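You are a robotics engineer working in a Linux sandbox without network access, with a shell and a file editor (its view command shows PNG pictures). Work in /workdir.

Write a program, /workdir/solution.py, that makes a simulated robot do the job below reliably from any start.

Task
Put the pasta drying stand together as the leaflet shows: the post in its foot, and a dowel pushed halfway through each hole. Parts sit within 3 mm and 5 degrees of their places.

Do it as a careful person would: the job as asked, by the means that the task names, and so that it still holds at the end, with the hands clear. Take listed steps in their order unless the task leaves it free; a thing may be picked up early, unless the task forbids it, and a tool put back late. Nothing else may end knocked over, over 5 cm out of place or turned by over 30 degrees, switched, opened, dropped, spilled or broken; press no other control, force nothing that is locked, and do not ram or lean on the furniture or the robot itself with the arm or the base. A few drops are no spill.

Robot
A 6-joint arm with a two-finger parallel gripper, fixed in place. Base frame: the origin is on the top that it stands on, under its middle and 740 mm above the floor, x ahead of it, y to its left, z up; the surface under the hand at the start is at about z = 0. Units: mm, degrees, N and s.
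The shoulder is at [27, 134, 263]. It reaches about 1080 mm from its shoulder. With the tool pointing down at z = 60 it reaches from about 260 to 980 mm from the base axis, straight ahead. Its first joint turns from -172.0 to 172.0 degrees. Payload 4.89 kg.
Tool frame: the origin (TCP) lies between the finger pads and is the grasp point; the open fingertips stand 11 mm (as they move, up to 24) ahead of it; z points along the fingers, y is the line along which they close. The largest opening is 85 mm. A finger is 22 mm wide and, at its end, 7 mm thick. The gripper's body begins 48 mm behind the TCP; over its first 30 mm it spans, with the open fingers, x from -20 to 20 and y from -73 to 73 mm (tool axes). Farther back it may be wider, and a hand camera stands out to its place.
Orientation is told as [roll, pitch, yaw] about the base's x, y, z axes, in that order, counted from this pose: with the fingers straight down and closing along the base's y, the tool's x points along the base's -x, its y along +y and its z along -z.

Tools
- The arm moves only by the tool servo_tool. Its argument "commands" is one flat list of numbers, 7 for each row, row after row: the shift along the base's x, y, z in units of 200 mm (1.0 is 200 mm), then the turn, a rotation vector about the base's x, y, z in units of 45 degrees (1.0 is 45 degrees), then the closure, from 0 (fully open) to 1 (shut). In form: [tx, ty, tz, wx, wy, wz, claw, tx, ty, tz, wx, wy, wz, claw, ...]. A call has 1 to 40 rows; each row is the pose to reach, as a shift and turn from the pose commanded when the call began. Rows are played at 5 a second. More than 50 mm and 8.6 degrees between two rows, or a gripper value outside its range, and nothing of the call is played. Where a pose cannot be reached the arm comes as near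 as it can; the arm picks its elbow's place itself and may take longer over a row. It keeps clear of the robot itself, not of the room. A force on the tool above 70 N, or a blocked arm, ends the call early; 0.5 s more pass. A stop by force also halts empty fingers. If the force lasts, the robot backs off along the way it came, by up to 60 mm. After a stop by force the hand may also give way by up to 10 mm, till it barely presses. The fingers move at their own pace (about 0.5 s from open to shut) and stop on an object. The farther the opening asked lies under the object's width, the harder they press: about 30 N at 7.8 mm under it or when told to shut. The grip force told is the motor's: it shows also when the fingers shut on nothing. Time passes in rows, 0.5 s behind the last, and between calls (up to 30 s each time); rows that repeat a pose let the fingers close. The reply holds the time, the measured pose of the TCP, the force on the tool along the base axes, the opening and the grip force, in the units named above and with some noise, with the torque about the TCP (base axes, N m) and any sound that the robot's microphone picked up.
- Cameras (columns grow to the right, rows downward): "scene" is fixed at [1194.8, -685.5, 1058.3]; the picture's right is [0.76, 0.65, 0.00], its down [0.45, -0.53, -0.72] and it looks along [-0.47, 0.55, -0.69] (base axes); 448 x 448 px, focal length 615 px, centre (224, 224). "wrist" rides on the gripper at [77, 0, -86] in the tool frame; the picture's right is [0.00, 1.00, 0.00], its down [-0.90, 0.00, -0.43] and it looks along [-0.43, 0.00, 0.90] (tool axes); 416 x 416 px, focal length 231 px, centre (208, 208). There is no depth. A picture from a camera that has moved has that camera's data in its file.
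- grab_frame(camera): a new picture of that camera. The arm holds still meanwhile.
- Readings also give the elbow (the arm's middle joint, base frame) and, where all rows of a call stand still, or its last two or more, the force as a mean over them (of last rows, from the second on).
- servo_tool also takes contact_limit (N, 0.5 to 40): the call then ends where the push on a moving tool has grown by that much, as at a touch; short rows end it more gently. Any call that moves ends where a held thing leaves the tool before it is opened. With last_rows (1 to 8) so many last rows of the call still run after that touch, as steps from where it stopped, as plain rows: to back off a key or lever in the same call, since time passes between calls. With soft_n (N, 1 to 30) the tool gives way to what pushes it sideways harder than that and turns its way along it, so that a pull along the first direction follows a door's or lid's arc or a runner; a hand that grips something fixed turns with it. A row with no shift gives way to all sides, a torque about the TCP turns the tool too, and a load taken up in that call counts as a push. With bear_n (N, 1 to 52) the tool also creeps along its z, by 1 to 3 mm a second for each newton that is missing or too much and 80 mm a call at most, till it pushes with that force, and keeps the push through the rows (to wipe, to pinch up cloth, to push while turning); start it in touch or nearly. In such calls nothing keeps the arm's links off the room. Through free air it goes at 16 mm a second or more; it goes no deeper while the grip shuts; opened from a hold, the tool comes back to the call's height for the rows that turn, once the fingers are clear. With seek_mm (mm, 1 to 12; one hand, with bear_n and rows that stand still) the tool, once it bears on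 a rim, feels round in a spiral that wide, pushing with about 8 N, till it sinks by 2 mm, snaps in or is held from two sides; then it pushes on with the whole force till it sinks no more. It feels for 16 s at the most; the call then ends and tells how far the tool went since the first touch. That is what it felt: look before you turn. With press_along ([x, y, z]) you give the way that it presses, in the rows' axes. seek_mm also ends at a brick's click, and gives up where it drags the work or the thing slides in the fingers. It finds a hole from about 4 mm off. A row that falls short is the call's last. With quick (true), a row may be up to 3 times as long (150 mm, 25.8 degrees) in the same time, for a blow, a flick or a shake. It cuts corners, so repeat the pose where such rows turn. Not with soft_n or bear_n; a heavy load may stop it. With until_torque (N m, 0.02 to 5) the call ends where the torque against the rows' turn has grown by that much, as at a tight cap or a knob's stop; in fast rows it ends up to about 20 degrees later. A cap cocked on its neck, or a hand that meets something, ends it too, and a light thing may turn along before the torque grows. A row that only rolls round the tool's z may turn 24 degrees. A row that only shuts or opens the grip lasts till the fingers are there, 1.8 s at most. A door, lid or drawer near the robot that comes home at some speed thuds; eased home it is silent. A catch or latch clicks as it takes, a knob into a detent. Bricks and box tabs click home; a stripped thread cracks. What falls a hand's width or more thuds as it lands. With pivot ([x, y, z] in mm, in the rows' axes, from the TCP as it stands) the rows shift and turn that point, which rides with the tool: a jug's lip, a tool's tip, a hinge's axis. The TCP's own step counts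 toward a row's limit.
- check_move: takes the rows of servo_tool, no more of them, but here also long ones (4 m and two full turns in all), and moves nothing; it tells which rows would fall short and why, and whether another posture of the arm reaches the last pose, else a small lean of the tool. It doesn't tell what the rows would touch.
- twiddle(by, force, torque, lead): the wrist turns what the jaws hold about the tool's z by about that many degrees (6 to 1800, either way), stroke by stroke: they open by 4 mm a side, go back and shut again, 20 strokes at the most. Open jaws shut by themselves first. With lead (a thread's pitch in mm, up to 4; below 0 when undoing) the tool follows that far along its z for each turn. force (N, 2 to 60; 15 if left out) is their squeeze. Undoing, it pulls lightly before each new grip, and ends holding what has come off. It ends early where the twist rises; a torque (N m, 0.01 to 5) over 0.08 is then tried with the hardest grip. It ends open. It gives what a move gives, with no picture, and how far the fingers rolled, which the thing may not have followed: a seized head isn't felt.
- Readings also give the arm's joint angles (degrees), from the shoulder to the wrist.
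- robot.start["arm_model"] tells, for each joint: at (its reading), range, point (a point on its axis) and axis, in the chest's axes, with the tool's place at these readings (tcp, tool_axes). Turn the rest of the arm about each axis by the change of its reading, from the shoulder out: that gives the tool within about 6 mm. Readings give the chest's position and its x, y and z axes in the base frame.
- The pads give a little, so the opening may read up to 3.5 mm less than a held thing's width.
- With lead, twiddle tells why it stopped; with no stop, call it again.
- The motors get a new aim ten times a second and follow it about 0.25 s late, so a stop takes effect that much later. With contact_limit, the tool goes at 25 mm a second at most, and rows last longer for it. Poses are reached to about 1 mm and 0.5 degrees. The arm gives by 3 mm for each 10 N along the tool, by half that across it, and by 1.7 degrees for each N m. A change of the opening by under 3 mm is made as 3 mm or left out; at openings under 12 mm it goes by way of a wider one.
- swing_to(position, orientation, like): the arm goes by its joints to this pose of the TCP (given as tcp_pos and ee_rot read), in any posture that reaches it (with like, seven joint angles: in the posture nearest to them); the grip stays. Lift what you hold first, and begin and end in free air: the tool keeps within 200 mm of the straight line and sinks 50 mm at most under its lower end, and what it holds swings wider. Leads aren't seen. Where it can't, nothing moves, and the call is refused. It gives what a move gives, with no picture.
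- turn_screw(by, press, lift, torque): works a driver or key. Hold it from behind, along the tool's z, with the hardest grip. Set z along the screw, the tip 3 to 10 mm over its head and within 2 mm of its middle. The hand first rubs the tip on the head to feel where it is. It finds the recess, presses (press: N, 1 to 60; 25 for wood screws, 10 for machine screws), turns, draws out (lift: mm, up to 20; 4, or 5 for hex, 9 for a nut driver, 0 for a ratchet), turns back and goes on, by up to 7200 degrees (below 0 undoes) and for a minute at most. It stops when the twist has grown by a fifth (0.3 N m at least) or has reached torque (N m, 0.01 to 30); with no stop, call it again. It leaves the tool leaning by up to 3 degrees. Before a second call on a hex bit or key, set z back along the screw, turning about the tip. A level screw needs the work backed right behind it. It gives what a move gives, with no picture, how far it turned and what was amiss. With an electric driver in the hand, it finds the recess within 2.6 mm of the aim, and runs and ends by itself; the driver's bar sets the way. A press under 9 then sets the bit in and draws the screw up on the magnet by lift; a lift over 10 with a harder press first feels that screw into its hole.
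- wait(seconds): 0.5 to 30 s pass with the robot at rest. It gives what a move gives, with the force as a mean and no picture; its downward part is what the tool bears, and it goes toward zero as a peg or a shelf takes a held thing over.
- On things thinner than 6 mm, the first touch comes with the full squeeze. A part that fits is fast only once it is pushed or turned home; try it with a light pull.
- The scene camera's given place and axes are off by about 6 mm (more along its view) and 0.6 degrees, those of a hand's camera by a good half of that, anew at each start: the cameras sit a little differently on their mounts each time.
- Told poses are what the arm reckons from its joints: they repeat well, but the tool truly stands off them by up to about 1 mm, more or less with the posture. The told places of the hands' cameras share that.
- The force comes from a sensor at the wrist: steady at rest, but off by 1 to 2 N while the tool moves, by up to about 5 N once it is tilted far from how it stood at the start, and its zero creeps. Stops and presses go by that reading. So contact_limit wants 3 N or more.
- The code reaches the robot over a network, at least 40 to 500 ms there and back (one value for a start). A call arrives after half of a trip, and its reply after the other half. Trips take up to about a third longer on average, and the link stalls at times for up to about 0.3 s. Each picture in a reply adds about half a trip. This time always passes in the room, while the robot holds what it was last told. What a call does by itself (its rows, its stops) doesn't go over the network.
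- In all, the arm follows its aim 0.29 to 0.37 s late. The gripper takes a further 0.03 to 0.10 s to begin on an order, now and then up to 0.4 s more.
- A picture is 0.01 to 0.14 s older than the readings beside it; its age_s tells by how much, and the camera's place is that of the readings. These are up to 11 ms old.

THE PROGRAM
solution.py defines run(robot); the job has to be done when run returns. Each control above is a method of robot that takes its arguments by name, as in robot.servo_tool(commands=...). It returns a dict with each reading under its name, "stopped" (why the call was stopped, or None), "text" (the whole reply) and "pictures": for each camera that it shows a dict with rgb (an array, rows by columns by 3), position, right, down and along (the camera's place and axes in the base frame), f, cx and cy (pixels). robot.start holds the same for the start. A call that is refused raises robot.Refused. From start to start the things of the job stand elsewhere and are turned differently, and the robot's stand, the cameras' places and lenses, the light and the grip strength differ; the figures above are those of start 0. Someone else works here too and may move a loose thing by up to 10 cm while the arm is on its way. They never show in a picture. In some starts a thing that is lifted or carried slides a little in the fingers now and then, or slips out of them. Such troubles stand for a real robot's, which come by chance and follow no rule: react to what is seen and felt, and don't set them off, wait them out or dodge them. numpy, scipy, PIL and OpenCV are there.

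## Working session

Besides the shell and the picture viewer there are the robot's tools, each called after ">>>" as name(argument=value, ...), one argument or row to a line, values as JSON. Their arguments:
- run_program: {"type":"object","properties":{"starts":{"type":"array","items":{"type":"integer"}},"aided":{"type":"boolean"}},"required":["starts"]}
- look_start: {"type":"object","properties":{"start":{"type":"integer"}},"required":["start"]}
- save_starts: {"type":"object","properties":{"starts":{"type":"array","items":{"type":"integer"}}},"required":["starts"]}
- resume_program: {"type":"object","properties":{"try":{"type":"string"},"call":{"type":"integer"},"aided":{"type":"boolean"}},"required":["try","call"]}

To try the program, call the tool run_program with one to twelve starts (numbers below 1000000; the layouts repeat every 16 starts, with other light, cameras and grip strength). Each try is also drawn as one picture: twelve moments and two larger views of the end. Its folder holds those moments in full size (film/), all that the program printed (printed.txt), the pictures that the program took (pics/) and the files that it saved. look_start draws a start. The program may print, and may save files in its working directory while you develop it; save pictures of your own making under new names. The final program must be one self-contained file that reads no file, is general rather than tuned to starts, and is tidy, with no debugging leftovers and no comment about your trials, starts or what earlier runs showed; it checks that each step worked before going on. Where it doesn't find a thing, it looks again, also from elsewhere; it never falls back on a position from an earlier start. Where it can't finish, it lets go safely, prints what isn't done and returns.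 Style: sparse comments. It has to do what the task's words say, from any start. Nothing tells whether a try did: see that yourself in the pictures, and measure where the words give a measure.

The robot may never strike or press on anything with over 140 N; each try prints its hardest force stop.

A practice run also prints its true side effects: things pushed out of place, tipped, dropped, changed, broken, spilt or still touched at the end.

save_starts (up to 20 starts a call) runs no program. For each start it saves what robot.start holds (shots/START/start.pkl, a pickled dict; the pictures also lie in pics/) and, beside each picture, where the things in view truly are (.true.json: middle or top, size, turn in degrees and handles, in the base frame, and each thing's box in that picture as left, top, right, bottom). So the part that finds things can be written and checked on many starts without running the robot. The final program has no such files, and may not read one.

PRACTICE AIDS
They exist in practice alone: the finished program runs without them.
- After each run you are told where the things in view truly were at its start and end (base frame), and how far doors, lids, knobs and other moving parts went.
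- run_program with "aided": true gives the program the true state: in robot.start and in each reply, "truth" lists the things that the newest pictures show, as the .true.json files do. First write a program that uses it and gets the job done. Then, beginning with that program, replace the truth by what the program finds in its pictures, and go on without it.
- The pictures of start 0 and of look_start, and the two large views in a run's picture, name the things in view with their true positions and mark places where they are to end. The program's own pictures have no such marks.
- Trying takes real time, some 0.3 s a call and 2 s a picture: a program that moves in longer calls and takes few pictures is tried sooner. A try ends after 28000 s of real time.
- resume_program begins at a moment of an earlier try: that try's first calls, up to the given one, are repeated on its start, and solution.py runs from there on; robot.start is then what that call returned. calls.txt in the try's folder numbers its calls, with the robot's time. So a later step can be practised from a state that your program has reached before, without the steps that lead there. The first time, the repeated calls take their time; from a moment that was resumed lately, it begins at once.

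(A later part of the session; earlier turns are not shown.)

```bash
cd /workdir && wc -l src/*.py && cat src/p0_head.py src/p6*.py
```

```text
   94 src/p0_head.py
   57 src/p1_kin.py
  146 src/p2_room.py
  148 src/p3_view.py
  148 src/p4_find.py
  248 src/p5_fit.py
  148 src/p6_arm.py
  795 src/p7_job.py
 1784 total
"""Assembles the pasta drying stand: the post into its foot, then a dowel halfway through each hole."""
import copy
import itertools

import cv2
import numpy as np
from scipy.ndimage import map_coordinates
from scipy.optimize import least_squares
from scipy.spatial import cKDTree
from scipy.spatial.transform import Rotation

# The parts, in mm. The post's frame: origin at its middle, z to the knob, x along the lowest hole.
FOOT_R, FOOT_TOP, SOCKET = 85.0, 28.0, 10.25
POST_R, POST_HALF, SHOULDER, KNOB, TENON = 17.0, 142.5, -119.5, 132.0, 10.0
SEAT_Z = FOOT_TOP - SHOULDER
HOLES = [(-19.6 + 24.0 * k, 30.0 * k) for k in range(6)]
DOWEL_R, DOWEL_HALF, REST_Z, REST_SPINE = 5.0, 130.0, 21.0, 6.5
LEAFLET_TOP = np.array([(-210.0, 156, 265), (210, 156, 265)])
TABLE_DEPTH = 680.0

# The robot's stand.
PLATE = np.array([(-145.0, -210, 66), (160, 130, 102)])
MAST = np.array([(-105.0, -155, 100), (-105, -155, 1200)])

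# The hand, in the tool frame.
DOWN = np.diag([-1.0, 1.0, -1.0])
FULL_OPENING, NARROW = 85.0, 24.0
X, Y, Z = np.eye(3)


class Trouble(Exception):
    """A step that did not work."""


def unit(v):
    return v / np.linalg.norm(v, axis=-1, keepdims=True)


def heading(degrees):
    a = np.radians(degrees)
    return np.stack([np.cos(a), np.sin(a), 0 * a], -1)


def azimuth(v):
    return np.degrees(np.arctan2(v[1], v[0]))


def wrap(angle, period=360.0):
    return (angle + period / 2) % period - period / 2


def turn(degrees):
    """The rotation matrix of a rotation vector in degrees."""
    return cv2.Rodrigues(np.radians(np.asarray(degrees, float)))[0]


def turn_between(a, b):
    return np.degrees(Rotation.from_matrix(b[:3, :3] @ a[:3, :3].T).as_rotvec())


def pose(position=(0, 0, 0), rotation=np.eye(3)):
    T = np.eye(4)
    T[:3, :3], T[:3, 3] = rotation, position
    return T


def shifted(T, shift):
    return pose(T[:3, 3] + shift, T[:3, :3])


def turned(T, degrees, about):
    R = turn(degrees)
    return pose(about + R @ (T[:3, 3] - about), R @ T[:3, :3])


def place(T, points):
    return np.asarray(points) @ T[:3, :3].T + T[:3, 3]


def inverse(T):
    return np.linalg.inv(T)


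def level_pose(position, yaw):
    return pose(position, turn(yaw * Z))


def line(start, end, step=35.0, angle=7.0):
    """Poses along the straight way from start (left out) to end."""
    shift, spin = end[:3, 3] - start[:3, 3], turn_between(start, end)
    n = max(1, int(np.ceil(max(np.linalg.norm(shift) / step, np.linalg.norm(spin) / angle))))
    return [pose(start[:3, 3] + shift * i / n, turn(spin * i / n) @ start[:3, :3]) for i in range(1, n + 1)]


def hand_turn(yaw, lean, roll=0.0):
    """The tool pointing down, with the camera looking towards yaw, the fingers leaning that way, rolled about it."""
    return turn(yaw * Z) @ turn(roll * X) @ turn(-lean * Y) @ DOWN


def grip_pose(point, R, ahead, opening, floor=1.5):
    """The tool with the point between its pads, drawn back if need be to keep the fingertips above the floor."""
    tips = box_corners((-11, 11), (-opening / 2 - 7, opening / 2 + 7), (fingertip(opening) - ahead,))
    ahead += max(0, floor - point[2] - np.min(tips @ R[2])) / max(-R[2, 2], 0.1)
    return pose(point - ahead * R[:, 2], R) if ahead < fingertip(opening) else None


def finger_gap(grasp, opening, points):
    """How near the fingers and their links come to the points."""
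    local, half = place(inverse(grasp), np.vstack([points, -1000 * Z])), opening / 2
    return min(box_distance(local, (-11, -half - 8, -60), (11, half + 8, 22)).min(),
               box_distance(local, (-15, -half - 30, -90), (15, half + 30, -22)).min())


def drawn_back(T, distance):
    return shifted(T, -distance * T[:3, 2])


def lifted(T):
    return drawn_back(shifted(T, 40 * Z), 35)


def cheapest(options, works=lambda option: True):
    """Of (cost, option) pairs, the option of the lowest finite cost that works, or None."""
    ranked = sorted((pair for pair in options if pair[0] < np.inf), key=lambda pair: pair[0])
    return next((option for _, option in ranked[:6] if works(option)), None)


class Arm:
    """Moves the tool and takes pictures."""

    def __init__(self, robot):
        self.robot, self.reply = robot, robot.start
        self.kin = Kinematics(robot.start)
        self.room = Room(self.kin)
        self.goal = self.tool
        self.opening = FULL_OPENING
        self.load = None
        self.failures = 0
        self.mount = inverse(self.tool) @ camera_pose(robot.start["pictures"]["wrist"])

    @property
    def tool(self):
        return tool_pose(self.reply)

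    @property
    def joints(self):
        return np.delete(self.reply["joint angles"], 2)

    @property
    def width(self):
        return self.reply["grip_width"]

    def play(self, poses, learn=0.5, **options):
        """Runs through the poses; False if the arm was stopped. learn: how much of a miss to make up for later."""
        poses = list(poses)
        while poses:
            spins = [turn_between(self.goal, T) for T in poses[:40]]
            count = next((i for i, spin in enumerate(spins) if np.linalg.norm(spin) > 150), len(spins))
            rows = [np.r_[(T[:3, 3] - self.goal[:3, 3]) / 200, spin / 45, 1 - self.opening / FULL_OPENING]
                    for T, spin in zip(poses[:count], spins)]
            self.reply = self.robot.servo_tool(commands=[float(v) for v in np.concatenate(rows)], **options)
            self.goal, poses = poses[count - 1], poses[count:]
            miss, twist = self.tool[:3, 3] - self.goal[:3, 3], turn_between(self.goal, self.tool)
            if self.reply["stopped"] or np.linalg.norm(miss) > 8 or np.linalg.norm(twist) > 4:
                self.goal = self.tool
                return False
            if not poses:
                self.goal = pose(self.goal[:3, 3] + learn * miss, turn(learn * twist) @ self.goal[:3, :3])
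        return True

    def slide(self, *corners, step=25.0, **options):
        """Straight moves through the corners."""
        poses = [T for a, b in zip((self.goal,) + corners, corners) for T in line(a, b, step)]
        return self.play(poses + poses[-1:] * 2, **options)

    def bear(self, poses, force, **options):
        """Runs through the poses while pressing downward."""
        self.play(poses, bear_n=force, press_along=[0, 0, -1], **options)
        self.goal = self.tool

    def can_travel(self, T, opening, load=None, start=None):
        start = self.joints if start is None else self.kin.solve(start)[0]
        return self.room.route(start, self.kin.solve(T)[0], opening, load) is not None

    def travel(self, T):
        """A planned move through free air."""
        way = self.room.route(self.joints, self.kin.solve(T)[0], self.width, self.load)
        if way is None:
            raise Trouble("no free way for the arm")
        step, angle = (42, 7.5) if self.load is None else (28, 5.5)
        fine = np.vstack([np.linspace(a, b, 4, endpoint=False) for a, b in zip(way, way[1:])])
        poses, last, before = [], self.goal, self.goal
        for ahead in list(self.kin.forward(fine)[0]) + [T]:
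            if (np.linalg.norm(ahead[:3, 3] - last[:3, 3]) > step
                    or np.linalg.norm(turn_between(last, ahead)) > angle) and before is not last:
                poses += line(last, before, 45, 8)
                last = before
            before = ahead
        if not self.play(poses + line(last, T, 15, 3) + [T]):
            raise Trouble("the arm was stopped on its way (%s)" % self.reply["stopped"])

    def set_opening(self, opening):
        self.opening = opening
        self.play([self.goal] * 3, learn=0)

    def force(self):
        return np.array(self.reply.get("mean force", self.reply["ft_force"]))

    def rest_force(self):
        self.play([self.goal] * 5, learn=0)
        return self.force()

    def look(self):
        return View(self.robot.grab_frame(camera="wrist")["pictures"]["wrist"], self.mount, self.tool, self.width)

    def overview(self):
        picture = self.robot.grab_frame(camera="scene")["pictures"]["scene"]
        return View(picture, camera_pose(picture))

    def look_at(self, target, distances, yaws=np.arange(0, 360, 15), leans=(-10, 5, -25), spot=(0, -0.38)):
        """Takes a picture from the handiest free place, with the target at that spot in it or else beside the load.
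        Earlier distances and leans are preferred."""
        sides = spot[:1] if self.load is None else (-0.4, 0.4)
        rays = [self.mount[:3, :3] @ unit(np.array([side, spot[1], 1])) for side in sides]
        options, costs = [], []
        for (i, distance), (j, lean), roll, yaw, ray in itertools.product(
                enumerate(distances), enumerate(leans), (0, 15, -15), yaws, rays):
            R = hand_turn(yaw, lean, roll)
            options.append(pose(target - R @ (self.mount[:3, 3] + distance * ray), R))
            costs.append(400 * (i + j + (roll != 0)))
        q = self.kin.solve(options)
        gaps = self.room.clearance(q, self.width, self.load)
        costs = np.where(gaps > 22, costs + self.room.effort(self.joints, q) + 15 * np.maximum(50 - gaps, 0), np.inf)
        for best in np.argsort(costs + self.whim(len(costs)) * 40)[:4]:
            if costs[best] < np.inf and self.room.route(self.joints, q[best], self.width, self.load) is not None:
                self.travel(options[best])
                return self.look()
        raise Trouble("no free place to look from")

    def whim(self, count=None):
        """Random extra costs, so that a step which failed is not done the same way again."""
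        return self.room.random.uniform(0, 12 * self.failures, count)
```

```bash
cd /workdir && cat src/p7_job.py | head -520
```

```text
def rod_frame(T, flip):
    """A frame with x along a rod, or against it, and z as nearly upward as can be."""
    x = T[:3, 2] * (-1 if flip else 1)
    y = unit(np.cross(Z if abs(x[2]) < 0.9 else X, x))
    return np.column_stack([x, y, np.cross(x, y)])


def dowel_in(hole, depth, pitch=0.0, roll=0.0, yaw=0.0):
    """A dowel on the x axis of a hole's frame, its tip this far past the post's axis and dipping by pitch."""
    line_frame = hole @ pose(rotation=turn(yaw * Z) @ turn(pitch * Y) @ turn(roll * X))
    return line_frame @ lying((depth - DOWEL_HALF) * X, 0)


def droop(offset):
    """How far a dowel that sits off the middle of its hole tips over, in degrees."""
    return 1.5 * np.sign(offset) * (abs(offset) > POST_R)


def seated_dowel(k, offset):
    """The pose in the post's frame of a dowel that lies in hole k."""
    return dowel_in(shifted(hole_pose(k), -0.3 * Z), DOWEL_HALF + offset, droop(offset))


def dowel_hold(lean, tip, ahead=15.0):
    """A dowel's pose in the tool frame, with its tip this far from the fingers."""
    R = hand_turn(0, lean)
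    return inverse(pose(-ahead * R[:, 2], R)) @ lying((tip - DOWEL_HALF) * X, 0)


def force_limit(height):
    """A level push at this height that neither slides nor tips the stand."""
    return min(1.5, 290 / height)


class Job:
    # Ways to hold a dowel: the tool's lean, the length ahead of the fingers, how near they can come to the post's axis.
    GRIPS = ((25, 178, 48), (20, 145, 55), (12, 105, 70))
    EASY_ROLLS, STEEP_ROLLS = (0, 8, -8, 16, -16), (24, -24, 32, -32, 40, -40)
    SHOULDER_SWEEP = 232.0
    NEARLY_CENTRED, CENTRED = 15.0, 1.3
    # A dowel whose tip is this far past the post's axis stays in its hole by itself.
    SAFE_DEPTH = 25.0
    # The height of the post's pivot in the socket, and its play there in degrees.
    PIVOT_Z, PLAY = 15.0, 2.0

    def __init__(self, robot):
        self.arm = Arm(robot)
        self.room = self.arm.room
        self.foot = self.post = self.clutter = self.way_back = None
        self.seated = False
        self.loose = []
        self.filled = {}

    def persist(self, name, step, *args, tries=5):
        for self.arm.failures in range(tries):
            try:
                step(*args)
                self.arm.failures = 0
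                return True
            except Trouble as trouble:
                print("%s: %s" % (name, trouble))
                self.let_go()
        self.arm.failures = 0
        return False

    def note_obstacles(self, filled=None):
        upright = self.post is not None and self.post[2, 2] > 0.9
        self.room.rods = [(*rod_ends(self.post, POST_HALF - 15), POST_R)] if upright else []
        self.room.rods += [(*rod_ends(self.post @ seated_dowel(*entry), DOWEL_HALF), DOWEL_R)
                           for entry in (self.filled if filled is None else filled).items()]

    # Finding things

    def rise(self, middle):
        arm = self.arm
        up = max(0.0, 380 - arm.goal[2, 3]) * Z
        for inward in (0, 0.3, 0.6):
            T = shifted(arm.goal, up + inward * up[2] * unit((middle - arm.goal[:3, 3]) * (1, 1, 0)))
            if self.room.clearance(arm.kin.solve(T), arm.width)[0] > 12:
                break
        arm.slide(T, step=40)

    def look_down(self, q1, radius, yaw):
        """A picture from high up, with the first joint as near to q1 as is free."""
        arm = self.arm
        for q1 in np.linspace(max(q1, -103), max(arm.joints[0], -103), 12):
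            position = arm.kin.base * (1, 1, 0) + radius * heading(q1) + arm.kin.side_wrist * heading(q1 + 90) + 480 * Z
            T = pose(position, hand_turn(q1 + yaw, -10))
            if self.room.clearance(arm.kin.solve(T), arm.width)[0] > 50:
                arm.travel(T)
                break
        view = arm.look()
        view.set_mount(arm.mount, 14)
        return view

    def look_round(self, middle):
        arm = self.arm
        way = (middle - arm.kin.base)[:2]
        q1 = azimuth(way) - np.degrees(np.arcsin(min(1, arm.kin.side_wrist / np.linalg.norm(way))))
        arm.set_opening(FULL_OPENING)
        return [self.look_down(q1 + arm.room.random.uniform(-5, 5) * arm.failures, radius, yaw + arm.whim() / 3)
                for radius, yaw in ((520, 135), (720, 45), (720, -45), (520, -135))]

    def find_layout(self):
        """Finds the foot, the post, the leaflet and the wall. Returns the views that show them."""
        arm, room = self.arm, self.room
        scene = arm.overview()
        middle = scene.point_at(scene.centre, 0)
        score, foot = spot_foot([scene], middle, 700)[0]
        middle = foot if score > 0.5 else middle
        self.rise(middle)
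        views = [self.look_down(arm.joints[0], radius, yaw) for radius, yaw in ((470, 95), (560, 150))]
        if room.leaflet is None:
            room.leaflet = find_leaflet(views, arm.kin.base)
        views += self.look_round(middle)
        score, middle = spot_foot(views, middle, 600)[0]
        if score < 0.6:
            raise Trouble("the foot was not found")
        mount, self.foot, _ = fit_mount(views, arm.mount, middle)
        for view in views:
            view.set_mount(mount, 14)
        leaflet, self.post = find_leaflet(views, middle), find_post(views, middle, 800)
        if leaflet is None or self.post is None:
            raise Trouble("the leaflet or the post was not found")
        room.leaflet, room.wall, room.ceiling = leaflet, spot_wall(views, middle, leaflet), room.CLUTTER
        self.note_obstacles()
        return views

    def survey(self):
        """Finds the parts and what stands in the way, and learns how the hand's camera sits."""
        for _ in range(3):
            views = self.find_layout()
            if not self.make_room():
                break
        self.calibrate()
        for view in views:
            view.set_mount(self.arm.mount, 4)
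        middle = self.foot[:3, 3]
        self.loose, self.clutter = spot_dowels(views, middle, 800), spot_grey(views, middle, 520)

    def make_room(self):
        """Eases the leaflet back if its corner stands in the way of the arm's shoulder; False if it does not."""
        arm, room = self.arm, self.room
        radii = np.linalg.norm((place(room.leaflet, LEAFLET_TOP) - arm.kin.base)[:, :2], axis=1)
        if radii.min() > self.SHOULDER_SWEEP - 5:
            return False
        back, options = room.leaflet[:3, 1], []
        for along, lean, yaw, roll in itertools.product((150, 125, 100, 70), (15, 25), (0, 25, -25), np.arange(-45, 46, 9)):
            R = hand_turn(azimuth(back) + yaw, lean, roll)
            point = place(room.leaflet, (along * (-1, 1)[np.argmin(radii)], 65, 110))
            touch = pose(point - fingertip(0) * R[:, 2], R)
            way = [shifted(touch, 40 * Z - 40 * back), shifted(touch, -35 * back)]
            swing = abs(np.nan_to_num(arm.kin.solve(touch)[0, 0]) - arm.joints[0])
            options.append((room.work_cost(way, 0) + (150 - along + abs(yaw)) / 5 + abs(roll) / 9 + swing, way + [touch]))
        way = cheapest(options, lambda way: arm.can_travel(way[0], 0))
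        if way is None:
            raise Trouble("the leaflet is in the way of the arm")
        arm.set_opening(0)
        arm.travel(way[0])
        arm.slide(way[1])
        arm.slide(shifted(way[2], min(55, self.SHOULDER_SWEEP - radii.min() - 4) * back), step=5, contact_limit=15)
        arm.slide(way[0])
        arm.set_opening(FULL_OPENING)
        return True

    def calibrate(self):
        arm = self.arm
        middle, views = self.foot[:3, 3] * (1, 1, 0), []
        out = azimuth(middle - arm.kin.base)
        for yaw, lean, distance, spot in ((-110, -10, 330, (0, 0.25)), (-80, 0, 300, (0.5, -0.3)), (-50, 15, 230, (0, -0.4)),
                                          (-10, -30, 300, (-0.5, -0.3)), (30, -10, 200, (0, -0.4)), (60, -20, 300, (0.5, -0.4)),
                                          (100, 12, 300, (-0.5, -0.3)), (130, -25, 320, (0, 0.25))):
            try:
                views.append(arm.look_at(middle + FOOT_TOP * Z, distance + np.array([0, 60, 130]),
                                         out + yaw + np.array([-15, 0, 15]), (lean, -10), spot))
            except Trouble:
                continue
        if len(views) < 5:
            raise Trouble("too few views of the foot")
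        mount, foot, share = fit_mount(views, arm.mount, spot_foot(views, middle, 250)[0][1])
        if share < 0.85:
            raise Trouble("the views of the foot disagree")
        arm.mount, self.foot = mount, foot

    def fit_disc(self, views, middle, reaches):
        """Fits the foot's rim where the rest of the stand leaves it in sight."""
        foot = pose(middle, self.foot[:3, :3])
        if self.seated:
            post = pose(np.append(middle[:2], SEAT_Z), self.post[:3, :3])
            views = [view.without([place(post, shape) for shape in self.stand_shapes()], 1) for view in views]
        return fit_resting(DISC, views, foot, reaches)

    def locate_foot(self, view):
        """Follows the foot in a view; True if it has moved."""
        middle = self.foot[:3, 3]
        foot, share = self.fit_disc([view], middle, (5, 3, 2))
        if share < 0.7:
            guesses = [middle] + [at for _, at in spot_foot([view], middle, 280)]
            guesses += spot_upright([view], middle, 200) if self.seated else []
            fits = [self.fit_disc([view], self.fit_disc([view], at, (12, 8, 5))[0][:3, 3], (4, 2)) for at in guesses]
            foot, share = max(fits + [(foot, share)], key=lambda pair: pair[1])
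            if share < 0.55:
                raise Trouble("the foot was not found")
        moved = np.linalg.norm((foot - self.foot)[:2, 3])
        if not self.seated:
            foot = fit_resting(FOOT, [view], spot_socket([view], foot[:3, 3]) if moved > 5 else foot, (3, 2, 2), roll=4)[0]
        if moved > 2 or abs(wrap(turn_between(self.foot, foot)[2], 90)) > 2.5:
            self.foot = foot
        return moved > 5

    # Taking and letting go

    def take(self, grasp, lift, width):
        arm = self.arm
        arm.slide(drawn_back(grasp, 35))
        if not arm.slide(grasp, step=5, contact_limit=6):
            raise Trouble("the fingers met something")
        opening = arm.opening
        arm.set_opening(0)
        if abs(arm.width - width + 1) > 3:
            raise Trouble("the fingers closed on nothing, or on something else")
        self.way_back = ([grasp] + lift, opening)
        if not arm.slide(*lift, step=12):
            raise Trouble("it did not come up")

    def release(self, opening, distance=60):
        arm = self.arm
        arm.set_opening(opening)
        arm.load = self.way_back = None
        ways = [drawn_back(arm.goal, distance), shifted(arm.goal, distance * Z), drawn_back(arm.goal, distance / 3)]
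        free = [T for T in ways if self.room.work_cost([arm.goal, T], opening) < np.inf]
        arm.slide((free + ways[-1:])[0], step=15)

    def let_go(self):
        """Lays down what is held where it came from, and gets the fingers clear."""
        arm = self.arm
        if self.way_back is not None and arm.width > 5:
            way, opening = self.way_back
            try:
                arm.travel(way[-1])
            except Trouble:
                way = [shifted(arm.goal, -arm.goal[2, 3] * Z)]
            arm.slide(*way[::-1], step=5, contact_limit=4)
            self.release(opening)
        elif arm.opening < FULL_OPENING:
            self.release(max(arm.opening, arm.width + 14))

    def grip_in_place(self, options, opening):
        """Shuts the fingers at the end of the cheapest way, which begins with two poses. Returns that way."""
        arm = self.arm
        way = cheapest(options, lambda way: arm.can_travel(way[0], opening))
        if way is None:
            raise Trouble("no way to reach it")
        arm.set_opening(opening)
        arm.travel(way[0])
        if not arm.slide(way[1], step=5, contact_limit=3):
            raise Trouble("the fingers met something")
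        arm.set_opening(0)
        return way

    # The post

    def locate_post(self):
        for _ in range(3):
            if self.post is not None:
                self.note_obstacles()
                middle = self.post[:3, 3]
                self.arm.set_opening(FULL_OPENING)
                if self.post[2, 2] > 0.9:
                    view = self.arm.look_at(middle + 20 * Z, (290, 350, 430), leans=(25, 15, 35, 0))
                else:
                    view = self.arm.look_at(middle, (270, 330, 420), leans=(-10, -25, 5))
                self.post = find_post([view], middle, 300)
                if self.post is not None:
                    self.note_obstacles()
                    return view
            self.post = find_post(self.look_round(self.foot[:3, 3]), self.foot[:3, 3], 800)
        raise Trouble("the post was not found")

    def seat_for(self, held):
        """The cheapest tool pose that has the held post in the socket, and its cost."""
        options = []
        for yaw in (0, 90, 180, 270):
            T = level_pose(np.append(self.foot[:2, 3], SEAT_Z), azimuth(self.foot[:3, 0]) + yaw) @ inverse(held)
            way = [shifted(T, 75 * Z), T, drawn_back(T, 60)]
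            effort = self.room.effort(self.arm.joints, np.nan_to_num(self.arm.kin.solve(T)[0]))
            options.append((self.room.work_cost(way, 50) + effort / 200, T))
        return min(options, key=lambda pair: pair[0])

    def post_grasps(self, things):
        """(cost, grasp) for each way to get the fingers round the post, cheapest first. Best is a lean to the knob."""
        post, options = self.post, []
        standing = post[2, 2] > 0.9
        things = things[rod_distance(things, *(rod_ends(post, POST_HALF) * (1, 1, 0) + [0 * Z, Z])) > POST_R + 2]
        things = things[np.linalg.norm((things - post[:3, 3])[:, :2], axis=1) < 220]
        things = np.vstack([things + z * Z for z in (8, 18, 28)])
        for along, slant, yaw, roll in itertools.product((40, 20, 0, 60, -25, 85, -55, -90), (45, 35, 25, 12, -5, -22, -40),
                                                         (0, 180), np.arange(0, 360, 20) if standing else np.arange(-21, 22, 7)):
            lean = slant if yaw else -slant
            grasp = grip_pose(place(post, along * Z), rod_frame(post, False) @ hand_turn(yaw, lean, roll), 8, 46)
            if grasp is not None and lean < 30:
                cost = abs(along - 20) / 8 + max(0, abs(along) - 50) / 3 + (45 - abs(slant)) / 2 + yaw / 30
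                cost += 6 * max(0, 6 - finger_gap(grasp, 46, things)) + (0 if standing else abs(roll) / 2)
                options.append((cost + self.arm.whim(), grasp))
        return sorted(options, key=lambda pair: pair[0])

    def handy_place(self, things, held):
        """A tool pose that lays the held post on free table, where it is easily taken again, or None."""
        room, options = self.room, []
        steps, near = np.arange(-360, 361, 30), cKDTree(things[:, :2])
        for x, y, yaw in itertools.product(steps, steps, range(0, 360, 20)):
            post = pose(self.foot[:3, 3] + (x, y, POST_R), turn(yaw * Z) @ self.post[:3, :3])
            axis = np.linspace(*rod_ends(post, POST_HALF), 15)
            gap = near.query(axis[:, :2], distance_upper_bound=70)[0].min()
            if (gap > 38 and place(inverse(room.wall), axis)[:, 1].min() > 100 - TABLE_DEPTH
                    and room.fixed_distances(np.vstack([axis, axis + 30 * Z])).min() > 38):
                again = [grip_pose(place(post, 30 * Z), rod_frame(post, False) @ hand_turn(0, lean), 8, 46)
                         for lean in (-35, -12)]
                costs = [room.work_cost([drawn_back(T, 80), T, lifted(T)], 46) for T in [post @ inverse(held)] + again]
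                cost = costs[0] + min(costs[1], costs[2] + 8) + max(0, 60 - gap) + np.hypot(x, y) / 50 + abs(wrap(yaw)) / 30
                options.append((cost + self.arm.whim(), post @ inverse(held)))
        return cheapest(options, lambda T: self.arm.can_travel(lifted(T), 34, rod_spheres(held, POST_HALF, POST_R)))

    def plan_post(self, view):
        """A grasp of the post, and None if it suits the foot, or else a tool pose that lays the post down elsewhere."""
        things = [self.clutter, spot_grey([view], self.post[:3, 3], 220), self.foot[:3, 3] + FOOT_R * heading(np.arange(360.0))]
        things = np.vstack(things + [np.linspace(*rod_ends(T, DOWEL_HALF), 60) for T in self.loose]) * (1, 1, 0)
        self.room.rods, direct, free = [], (60, None), []
        for cost, grasp in self.post_grasps(things):
            if cost < direct[0]:
                cost += self.room.work_cost([drawn_back(grasp, 80), grasp, lifted(grasp)], 46)
                free.append((cost, grasp))
            if cost < direct[0]:
                direct = min(direct, (cost + self.seat_for(inverse(grasp) @ self.post)[0], grasp), key=lambda pair: pair[0])
        grasp, aside = direct[1], None
        if grasp is None and self.post[2, 2] < 0.9:
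            grasp = cheapest(free, lambda grasp: self.arm.can_travel(drawn_back(grasp, 80), 46))
            aside = None if grasp is None else self.handy_place(things, inverse(grasp) @ self.post)
        self.note_obstacles()
        if direct[1] is None and aside is None:
            raise Trouble("no way to take the post")
        return grasp, aside

    def take_post(self):
        """Returns the post's pose in the tool frame."""
        arm = self.arm
        for _ in range(3):
            view = self.locate_post()
            grasp, aside = self.plan_post(view)
            held = inverse(grasp) @ self.post
            arm.set_opening(46 if self.post[2, 2] < 0.9 else 60)
            arm.travel(drawn_back(grasp, 80))
            near = arm.look()
            post, share = fit_resting(POST, [near], self.post, (6, 3, 2), roll=3)
            if share < 0.45 or np.linalg.norm((post - self.post)[:3, 3]) > 8:
                raise Trouble("the post is not where it was")
            self.post = fit(POST, [view, near], post, post, (1, 1, 1, 0.3, 0.3, 3), (3, 2))[0]
            grasp = self.post @ inverse(held)
            self.room.rods = []
            self.take(grasp, [lifted(grasp)], 2 * POST_R)
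            arm.load = rod_spheres(held, POST_HALF, POST_R)
            if aside is None:
                return held
            arm.travel(lifted(aside))
            self.post, self.way_back = aside @ held, ([aside, lifted(aside)], 46)
            self.let_go()
        raise Trouble("the post lies awkwardly")

    def look_at_held_post(self, view, held):
        """The hold as the picture shows it. A slide along the post hardly shows there."""
        T = view.tool @ held
        frame = pose(view.tool[:3, 3], T[:3, :3])
        guesses = [turned(T, tilt * view.tool[:3, 1], frame[:3, 3]) for tilt in (0, 4, -4, 8, -8)]
        seen, share = fit_any(HELD_POST, [view], guesses, frame, (0.3, 0.5, 1, 0.5, 2, 4), (14, 7, 4, 2), 0.6)
        if share < 0.4:
            raise Trouble("the post has shifted in the fingers")
        view.hide([place(seen, shape) for shape in POST.solids], 3)
        return inverse(view.tool) @ seen

    def wriggle(self, seat):
        """Twists the post to and fro on the socket, ever wider, until it sinks."""
        arm = self.arm

        def twist(*angles):
            arm.bear([turned(arm.goal, angle * Z, self.foot[:3, 3]) for angle in angles], 7)
            return arm.tool[2, 3]

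        top = twist(0, 0, 0)
        for swing in (2, -4, 6, -8, 10, -12, 6):
            if twist(*np.linspace(0, swing, abs(swing) + 1), swing) < max(top - 3, seat[2, 3] + 3):
                twist(*np.sign(swing) * np.array([0, -0.5, -1, -1, -1.5, -2, -2, -1.5, -1, -1, -1, -1]))
                return

    def lower_post(self, seat):
        """Lowers the tenon into the socket, feeling for it if need be; True if the post's shoulder rests on the foot."""
        arm = self.arm
        arm.slide(shifted(seat, 45 * Z))
        if arm.slide(shifted(seat, -15 * Z), step=2.5, contact_limit=4):
            return False
        touch = arm.tool[2, 3]
        for feel in ("twist", "seek", "twist", None):
            if arm.tool[2, 3] < seat[2, 3] + 10 or arm.tool[2, 3] < touch - 18:
                return True
            if feel == "twist":
                self.wriggle(seat)
            elif feel == "seek":
                arm.bear([arm.goal] * 5, 9, seek_mm=6)
        return False

    def seat_post(self):
        arm = self.arm
        held = self.take_post()
        for miss in range(4):
            if miss % 2 == 0:
                view = arm.look_at(self.foot[:3, 3] + FOOT_TOP * Z, (300, 360, 440), leans=(-25, -10, 5))
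                held = self.look_at_held_post(view, held)
                self.locate_foot(view)
            cost, seat = self.seat_for(held)
            if cost == np.inf:
                raise Trouble("no way to bring the post to the foot")
            target = seat @ held
            arm.travel(shifted(seat, 60 * Z))
            held = self.look_at_held_post(arm.look(), held)
            if self.lower_post(target @ inverse(held)):
                break
            arm.slide(shifted(seat, 60 * Z))
        else:
            raise Trouble("the tenon did not go into the socket")
        self.post = level_pose(target[:3, 3], azimuth((arm.tool @ held)[:3, 0]))
        self.seated = True
        self.release(52)
        self.note_obstacles()
        try:
            self.check_stand()
        except Trouble:
            self.seated = False
            raise

    def check_stand(self, *holes):
        """Looks down on the stand, once across each of these holes, and measures the foot and the post. Returns the views.
        A bare post is looked at aslant, from two sides."""
        arm, views = self.arm, []
        arm.set_opening(FULL_OPENING if arm.load is None else 0)
        for k in holes if self.filled else (0, 3):
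            hole = self.post @ hole_pose(k)
            yaws = azimuth(hole[:3, 0]) + np.add.outer([90, 270], [0, -15, 15, -30, 30]).ravel()
            if views:
                yaws = yaws[np.abs(wrap(yaws - azimuth(-arm.tool[:3, 0]))) > 80]
            middle = np.append(place(hole, 0.6 * self.filled.get(k, 0) * X)[:2], 180)
            if self.filled:
                views.append(arm.look_at(middle, (360, 420, 490), yaws, (5, -10, 20), (0, -0.27)))
            else:
                views.append(arm.look_at(middle, (300, 360, 430), yaws, (25, 12, 0), (0, 0.1)))
            moved = self.locate_foot(views[-1])
            self.post = level_pose(np.append(self.foot[:2, 3], SEAT_Z), azimuth(self.post[:3, 0]))
            if moved:
                self.post = spot_holes(views[-1:], self.post, self.filled)[1]
            self.note_obstacles()
        self.foot = self.fit_disc(views, self.foot[:3, 3], (3, 2))[0]
        post = level_pose(np.append(self.foot[:2, 3], SEAT_Z), azimuth(self.post[:3, 0]))
        pivot = level_pose(np.append(self.foot[:2, 3], self.PIVOT_Z), 0)
        post, share = fit(SEATED_POST, views, post, pivot, (0.3, 0.3, 0.3, 0.5, 0.5, 1 if self.filled else 3), (7, 4, 2))
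        if self.filled:
            stand = Model(off_a_dowel, self.stand_shapes(), ends_count=False)
            post, share = fit(stand, views, post, pivot, (0.01, 0.01, 0.01, 0.01, 0.01, 1), (5, 3, 2))
        if share < 0.35:
            raise Trouble("the post is not seated in the foot")
        self.post = post
        self.note_obstacles()
        return views

    def stand_shapes(self):
        return SEATED_POST.solids + [place(seated_dowel(*entry), DOWEL_SHAPE) for entry in self.filled.items()]

    def tilt(self):
        return np.degrees(np.arccos(min(1.0, self.post[2, 2])))

    def straighten_post(self):
        """Sets a post that has stuck at a slant upright, by shutting the fingers on its knob over the foot's middle."""
        arm, options = self.arm, []
        for flip, lean in itertools.product((90, -90), (0, 15, -15, 30, -30)):
            R = hand_turn(azimuth(self.post[:3, 2]) + flip, lean)
            grasp = pose(np.append(self.foot[:2, 3], SEAT_Z + KNOB) - 16 * R[:, 2], R)
            way = [drawn_back(grasp, 45), grasp]
            options.append((self.room.work_cost(way, 60) + abs(lean) / 2 + arm.whim(), way))
        self.grip_in_place(options, 60)
        self.release(60)

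    # The dowels

    def hole_frame(self, k, side):
        hole = self.post @ hole_pose(k)
        return level_pose(hole[:3, 3], azimuth(hole[:3, 0]) + side)

    def aim_pose(self, k, held, side, roll):
        """The tool pose from which the camera sees the hole just over the dowel's tip."""
        eye = place(inverse(held), self.arm.mount[:3, 3])
        drop = 15 - 43 * np.hypot(*eye[:2]) / (DOWEL_HALF - eye[2])
        return dowel_in(shifted(self.hole_frame(k, side), -drop * Z), -60, self.PLAY, roll) @ inverse(held)

    def plan_insertion(self, k, held, depth, start=None):
        """(side, roll) from which a dowel held like this can be brought to that depth, or None."""
        load, options = rod_spheres(held, DOWEL_HALF, DOWEL_R), []
        for side, roll in itertools.product((0, 180), (0, 12, -12, 24, -24)):
            end = dowel_in(self.hole_frame(k, side), depth, self.PLAY, roll) @ inverse(held)
            way = [self.aim_pose(k, held, side, roll), end, drawn_back(end, 60)]
            options.append((self.room.work_cost(way, 10, load) + abs(roll) / 2 + self.arm.whim(), (side, roll)))
        return cheapest(options, lambda entry: self.arm.can_travel(self.aim_pose(k, held, *entry), 10, load, start))

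    def pick_options(self, dowel, lean, tip, rolls):
        """(cost, (grasp, the dowel's pose in the tool frame, the way up)) for each free way to take a dowel."""
        arm, room = self.arm, self.room
        others = [np.linspace(*rod_ends(T, DOWEL_HALF), 40) for T in self.loose if np.linalg.norm((T - dowel)[:3, 3]) > 15]
        for flip, roll in itertools.product((False, True), rolls):
            R = rod_frame(dowel, flip)
            point = dowel[:3, 3] + (DOWEL_HALF - tip) * R[:, 0]
            floor = REST_SPINE if point[2] > 15 and abs(roll) < 30 else 1.5
            grasp = grip_pose(point, R @ hand_turn(0, lean, roll), 15, NARROW, floor)
```

```bash
cd /workdir && cat src/p7_job.py | tail -n +520
```

```text
            grasp = grip_pose(point, R @ hand_turn(0, lean, roll), 15, NARROW, floor)
            if grasp is None or finger_gap(grasp, NARROW, np.reshape(others, (-1, 3))) < DOWEL_R + 2:
                continue
            held = dowel_hold(lean, tip, (point - grasp[:3, 3]) @ grasp[:3, 2])
            above = arm.kin.solve(drawn_back(grasp, 55))[0]
            gap = room.clearance(above, NARROW)[0]
            cost = room.work_cost([drawn_back(grasp, 55), grasp], NARROW) if gap > 6 else np.inf
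            if cost < np.inf:
                cost += max(0, 25 - gap) + abs(roll) + room.effort(arm.joints, above) / 150 + arm.whim()
                out = R[:, 0] * np.sign(R[:, 0] @ (point - arm.kin.base)) * (1, 1, 0)
                for draw, height in itertools.product((0, 50, 100), (75, 45)):
                    lift = [shifted(grasp, draw * a * out + b * Z) for a, b in ((0, 22), (1, 24), (1, height))]
                    extra = room.work_cost(lift, 10, rod_spheres(held, DOWEL_HALF, DOWEL_R))
                    if extra < np.inf:
                        yield cost + extra + draw / 20 - height / 10, (grasp, held, lift)

    def hardest_first(self, dowels):
        """The dowels, led by those for which a full stand would leave the fewest grips."""
        self.note_obstacles(dict.fromkeys(range(len(HOLES)), 0))
        ease = [sum(any(self.pick_options(T, lean, tip, self.EASY_ROLLS)) for lean, tip, _ in self.GRIPS)
                + self.arm.whim() / 6 for T in dowels]
        self.note_obstacles()
        return [dowels[i] for i in np.argsort(ease, kind="stable")]

    def plan_dowel(self, k, dowels):
        """(grasp, hold, way up, way into the hole, depth allowed) for the first dowel that can be brought to hole k."""
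        ways = [(*grip, self.EASY_ROLLS) for grip in self.GRIPS] + [(*grip, self.STEEP_ROLLS) for grip in self.GRIPS[:0:-1]]
        for dowel, (lean, tip, nearest, rolls) in itertools.product(dowels, ways):
            pick = cheapest(self.pick_options(dowel, lean, tip, rolls),
                            lambda pick: self.arm.can_travel(drawn_back(pick[0], 55), NARROW))
            entry = pick and self.plan_insertion(k, pick[1], tip - nearest, pick[2][-1])
            if entry:
                return (*pick, entry, tip - nearest)
        return None

    def locate_dowel(self, k):
        """The plan for a loose dowel that has just been seen from close by."""
        arm, searched = self.arm, 0
        arm.set_opening(FULL_OPENING)
        while searched < 3:
            plan = self.plan_dowel(k, self.hardest_first(self.loose))
            if plan is None:
                views, searched = self.look_round(self.foot[:3, 3]), searched + 1
                self.loose = [T for z in (REST_Z, DOWEL_R) for T in spot_dowels(views, self.foot[:3, 3], 850, z)]
                continue
            middle = (plan[0] @ plan[1])[:3, 3]
            view = arm.look_at(middle, (320, 390, 470))
            view.hide([place(self.post, shape) for shape in self.stand_shapes()] + [box_corners(*PLATE.T)], 4)
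            seen = sorted(find_dowels(view, middle, 280), key=lambda T: np.linalg.norm(T[:3, 3] - middle))
            self.loose = [T for T in self.loose if np.linalg.norm(T[:3, 3] - middle) > 15
                          and all(rod_distance(T[:3, 3], *rod_ends(S, DOWEL_HALF)) > 25 for S in seen)]
            self.loose += seen
            plan = self.plan_dowel(k, seen)
            if plan is not None:
                return plan
            searched += 0.5
        raise Trouble("no loose dowel was found within reach")

    def push(self, hole, held, roll, depth, end):
        """Slides the held dowel through the hole in short steps, giving way where it binds. Returns the depth reached.
        The post leans with the dowel's drag, so the dowel dips as much, or more in a jam, and overshoots by that lean."""
        arm, sense = self.arm, np.sign(end - depth)
        lean = sense * (hole[2, 3] - self.PIVOT_Z) * np.radians(self.PLAY)
        slants = [(self.PLAY, 0), (self.PLAY, 0), (0.8, 0), (3.2, 0), (self.PLAY, 1.8), (self.PLAY, -1.8)]

        def feel(depth, pitch, yaw, step):
            """Moves there. Returns the force in the hole's axes, with x along the push."""
            free = arm.slide(dowel_in(hole, depth, sense * pitch, roll, yaw) @ inverse(held), step=step)
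            return (arm.force() - zero) @ hole[:3, :3] * (sense, 1, 1) if free else -9 * X

        zero = arm.rest_force()
        feel(depth, *slants[0], 4)
        binds = False
        while sense * (end + lean - depth) > 0 and slants and arm.width > 5:
            step, left = 10 if depth < self.SAFE_DEPTH else 6 if binds else 16, abs(end + lean - depth)
            ahead = end + lean if left < step + 2 else depth + sense * step
            felt = feel(ahead, *slants[0], step / 2)
            binds = -felt[0] > force_limit(hole[2, 3])
            if depth > 0:
                hole = hole @ pose((0, 0.8, 0.8) * np.clip(felt - np.clip(felt, -0.4, 0.4), -1, 1))
            if not binds or depth >= self.SAFE_DEPTH:
                depth = ahead
            elif feel(depth, *slants[0], 5)[0] < 0.7:
                break
            if binds:
                pitch, yaw = slants.pop(0)
                if -felt[0] > 2.5 and pitch < 4:
                    slants.insert(0, (pitch + 1.3, yaw))
        if depth < self.SAFE_DEPTH or arm.width < 5:
            return depth
        feel(depth - lean, 0, 0, 4)
        return depth - lean

    def look_at_held_dowel(self, view, held):
        """The dowel's pose. A slide along it can be told from a tilt only where its rear end shows too."""
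        T = view.tool @ held
        frame = pose(place(view.tool, 15 * Z), T[:3, :3])
        both_ends = view.sample(view.log, view.pixels(place(T, -(DOWEL_HALF + 4) * Z)))[1]
        guesses = [turned(T, tilt * frame[:3, 1], frame[:3, 3]) @ pose(slip * Z)
                   for tilt in (0, -3, 3, -6, 6, -10) for slip in ((0, -4, 4, -8, 8) if both_ends else (0,))]
        spread = (0.1, 0.5, 2 if both_ends else 0.05, 0.3, 2, 0.01)
        dowel, share = fit_any(HELD_DOWEL, [view], guesses, frame, spread, (10, 5, 3, 2), 0.75)
        if share < 0.55:
            raise Trouble("the dowel has shifted in the fingers")
        return dowel

    def aim(self, k, held, side, roll):
        """Holds the dowel before hole k and measures both in one picture. Returns the hole's frame and the hold."""
        arm = self.arm
        arm.travel(self.aim_pose(k, held, side, roll))
        view = arm.look()
        dowel = self.look_at_held_dowel(view, held)
        view.hide([place(dowel, DOWEL_SHAPE)], 3)
        pivot = pose(np.append(self.foot[:2, 3], self.PIVOT_Z), self.hole_frame(k, side)[:3, :3])
        post, _ = fit(SEATED_POST, [view], self.post, pivot, (0.05, 1, 1, 0.5, 0.02, 0.05), (7, 4, 2))
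        hole = level_pose((post @ hole_pose(k))[:3, 3], azimuth(pivot[:3, 0]))
        return hole if shows_hole(view, hole) else None, inverse(view.tool) @ dowel

    def take_dowel(self, k):
        """Returns the dowel's pose in the tool frame, the way into hole k and the depth that it allows."""
        arm = self.arm
        grasp, held, lift, entry, reach = self.locate_dowel(k)
        dowel = grasp @ held
        arm.set_opening(NARROW)
        arm.travel(drawn_back(grasp, 55))
        frame = level_pose(dowel[:3, 3], azimuth(dowel[:3, 2]))
        seen, share = fit(DOWEL_SIDES, [arm.look()], dowel, frame, (0.1, 5, 0.3, 0.01, 0.1, 1), (8, 4, 2))
        shift = (seen - dowel)[:3, 3] * (1, 1, 0)
        if share < 0.5 or np.linalg.norm(shift) > 8:
            raise Trouble("the dowel is not where it was")
        self.take(shifted(grasp, shift), [shifted(T, shift) for T in lift], 2 * DOWEL_R)
        arm.load = rod_spheres(held, DOWEL_HALF, DOWEL_R)
        return dowel, held, entry, reach

    def insert_dowel(self, k):
        arm = self.arm
        dowel, held, (side, roll), reach = self.take_dowel(k)
        end = reach - 5 if reach < DOWEL_HALF else DOWEL_HALF
        for dy, dz in ((0, 0), (0, 1.2), (0, -1.5), (1.5, 0), (-1.5, 0), (0, 3), (0, -3)):
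            hole, held = self.aim(k, held, side, roll)
            if hole is not None:
                hole = hole @ pose((0, dy, dz))
                arm.slide(dowel_in(hole, -24, self.PLAY, roll) @ inverse(held), step=12)
                depth = self.push(hole, held, roll, -24, end)
                if depth >= self.SAFE_DEPTH:
                    break
                if arm.width < 5:
                    raise Trouble("the dowel slipped out of the fingers")
                arm.slide(*[dowel_in(hole, d, -1.5, roll) @ inverse(held) for d in (depth - 10, -35, -60)], step=6)
            self.check_stand(k)
            side, roll = self.plan_insertion(k, held, reach) or (side, roll)
        else:
            raise Trouble("the dowel did not go into the hole")
        self.loose = [T for T in self.loose if np.linalg.norm((T - dowel)[:3, 3]) > 15]
        self.leave_dowel(k, side, depth)

    def leave_dowel(self, k, side, depth):
        self.release(NARROW)
        self.filled[k] = (depth - DOWEL_HALF) * (1 if side == 0 else -1)
        self.note_obstacles()

    def measure_dowel(self, k, views, span=20):
        """Learns how far off the middle the dowel in hole k sits; False if its ends were not seen."""
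        hole = self.post @ hole_pose(k)
        dowel = self.post @ seated_dowel(k, self.filled[k])
        dowel, share = fit(DOWEL_SIDES, views, dowel, hole, (0.01, 0.1, 0.1, 0.01, 0.05, 0.5), (2.5, 2))
        shift, ends = find_ends(views, dowel, span)
        if share < 0.4 or ends < 0.5:
            return False
        self.filled[k] += shift
        self.note_obstacles()
        return True

    def shift_dowel(self, k, target=0.0):
        """Takes the dowel in hole k by one end and slides it to this offset from the middle."""
        options, nearest = [], 95 if k < max(self.filled) else 55
        for side, lean, tip, roll in itertools.product((0, 180), (20, 5), (240, 215, 190), (0, 12, -12, 24, -24)):
            hole, held = self.hole_frame(k, side), dowel_hold(lean, tip)
            depths = DOWEL_HALF + np.array([self.filled[k], target]) * (1 if side == 0 else -1)
            grasp, end = (dowel_in(hole, depth, droop(depth - DOWEL_HALF), roll) @ inverse(held) for depth in depths)
            if tip - depths.max() > nearest:
                cost = self.room.work_cost([drawn_back(grasp, 50), grasp, end, drawn_back(end, 50)], NARROW)
                cost += abs(roll) / 2 + (240 - tip) / 10 + 3 * (depths[0] > depths[1]) + self.arm.whim()
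                options.append((cost, (drawn_back(grasp, 50), grasp, (hole, held, roll, *depths), side)))
        *_, slide, side = self.grip_in_place(options, NARROW)
        if self.arm.width < 5:
            raise Trouble("the fingers closed on nothing")
        self.leave_dowel(k, side, self.push(*slide))

    def plan_nudge(self, k, offset):
        """A way for the shut fingertips that pushes the dowel in hole k from this offset to the middle, or None."""
        hole, options = self.hole_frame(k, 180 if offset > 0 else 0), []
        for lean, roll in itertools.product((10, 20, 30, 2), (0, 12, -12, 24, -24, 36, -36)):
            R = hole[:3, :3] @ hand_turn(0, lean, roll)
            end = pose(place(hole, (-DOWEL_HALF, 0, -2)) - R @ (-11, 0, fingertip(0)), R)
            start = shifted(end, -(abs(offset) + 7) * hole[:3, 0])
            way = [drawn_back(start, 40), start, end]
            options.append((self.room.work_cost(way, 0) + abs(roll) / 4 + abs(lean - 12) / 3 + self.arm.whim(), way))
        return cheapest(options, lambda way: self.arm.can_travel(way[0], 0))

    def centre_dowel(self, k):
        """A nudge is more exact than a grip. Where only the other end can be nudged, that end is made to stand out."""
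        arm, offset = self.arm, self.filled[k]
        way = self.plan_nudge(k, offset) if abs(offset) < 3 * self.NEARLY_CENTRED else None
        if way is None:
            beyond = -4 * np.sign(offset)
            self.shift_dowel(k, beyond if self.plan_nudge(k, beyond) else 0.0)
            return
        arm.set_opening(0)
        arm.travel(way[0])
        if arm.slide(way[1], step=5, contact_limit=3) and arm.slide(way[2], step=2, contact_limit=3):
            self.filled[k] = 0.0
        arm.slide(way[1], way[0], step=10)

    def check_dowel(self, k):
        if self.measure_dowel(k, self.check_stand(k)):
            return
        views = self.check_stand(k, k)
        if not self.measure_dowel(k, views, 110):
            sides = [DOWEL.edges(view, self.post @ seated_dowel(k, self.filled[k]), 2)[3] for view in views]
            if np.concatenate(sides).mean() < 0.35:
                del self.filled[k]
            raise Trouble("the dowel was not seen in its hole")

    def fill_hole(self, k):
        if k not in self.filled:
            self.insert_dowel(k)
        for _ in range(4):
            self.check_dowel(k)
            if abs(self.filled[k]) < self.NEARLY_CENTRED:
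                return
            self.shift_dowel(k)
        raise Trouble("the dowel does not slide through")

    def finish(self):
        """Corrects the post and the dowels until a look at all of them finds nothing amiss.
        This comes last because the dowels creep whenever the post rocks."""
        for _ in range(6):
            views = self.check_stand(1, 1)
            if self.tilt() > 0.7:
                self.straighten_post()
                continue
            for k in [k for k in self.filled if not self.measure_dowel(k, views)]:
                self.check_dowel(k)
            off = [k for k, offset in self.filled.items() if abs(offset) > self.CENTRED]
            if not off:
                return
            for k in off:
                self.centre_dowel(k)
        raise Trouble("the stand does not stay true")

    def do(self):
        """Returns what is not done."""
        if not self.persist("looking round", self.survey, tries=3):
            return ["everything"]
        if not self.persist("post", self.seat_post, tries=7):
            return ["the post", "all dowels"]
        empty = range(len(HOLES))
        for _ in range(2):
            for k in empty:
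                self.persist("dowel %d" % (k + 1), self.fill_hole, k)
            true = self.persist("last check", self.finish, tries=3)
            empty = [k for k in range(len(HOLES)) if k not in self.filled]
            if not empty:
                break
        return ["dowel %d" % (k + 1) for k in empty] + ([] if true else ["the last check"])


def run(robot):
    job = Job(robot)
    try:
        undone = job.do()
    except robot.Refused as refusal:
        undone = ["the rest of the job (%s)" % refusal]
    job.let_go()
    print("Not done: " + ", ".join(undone) if undone else "The stand is assembled.")
```

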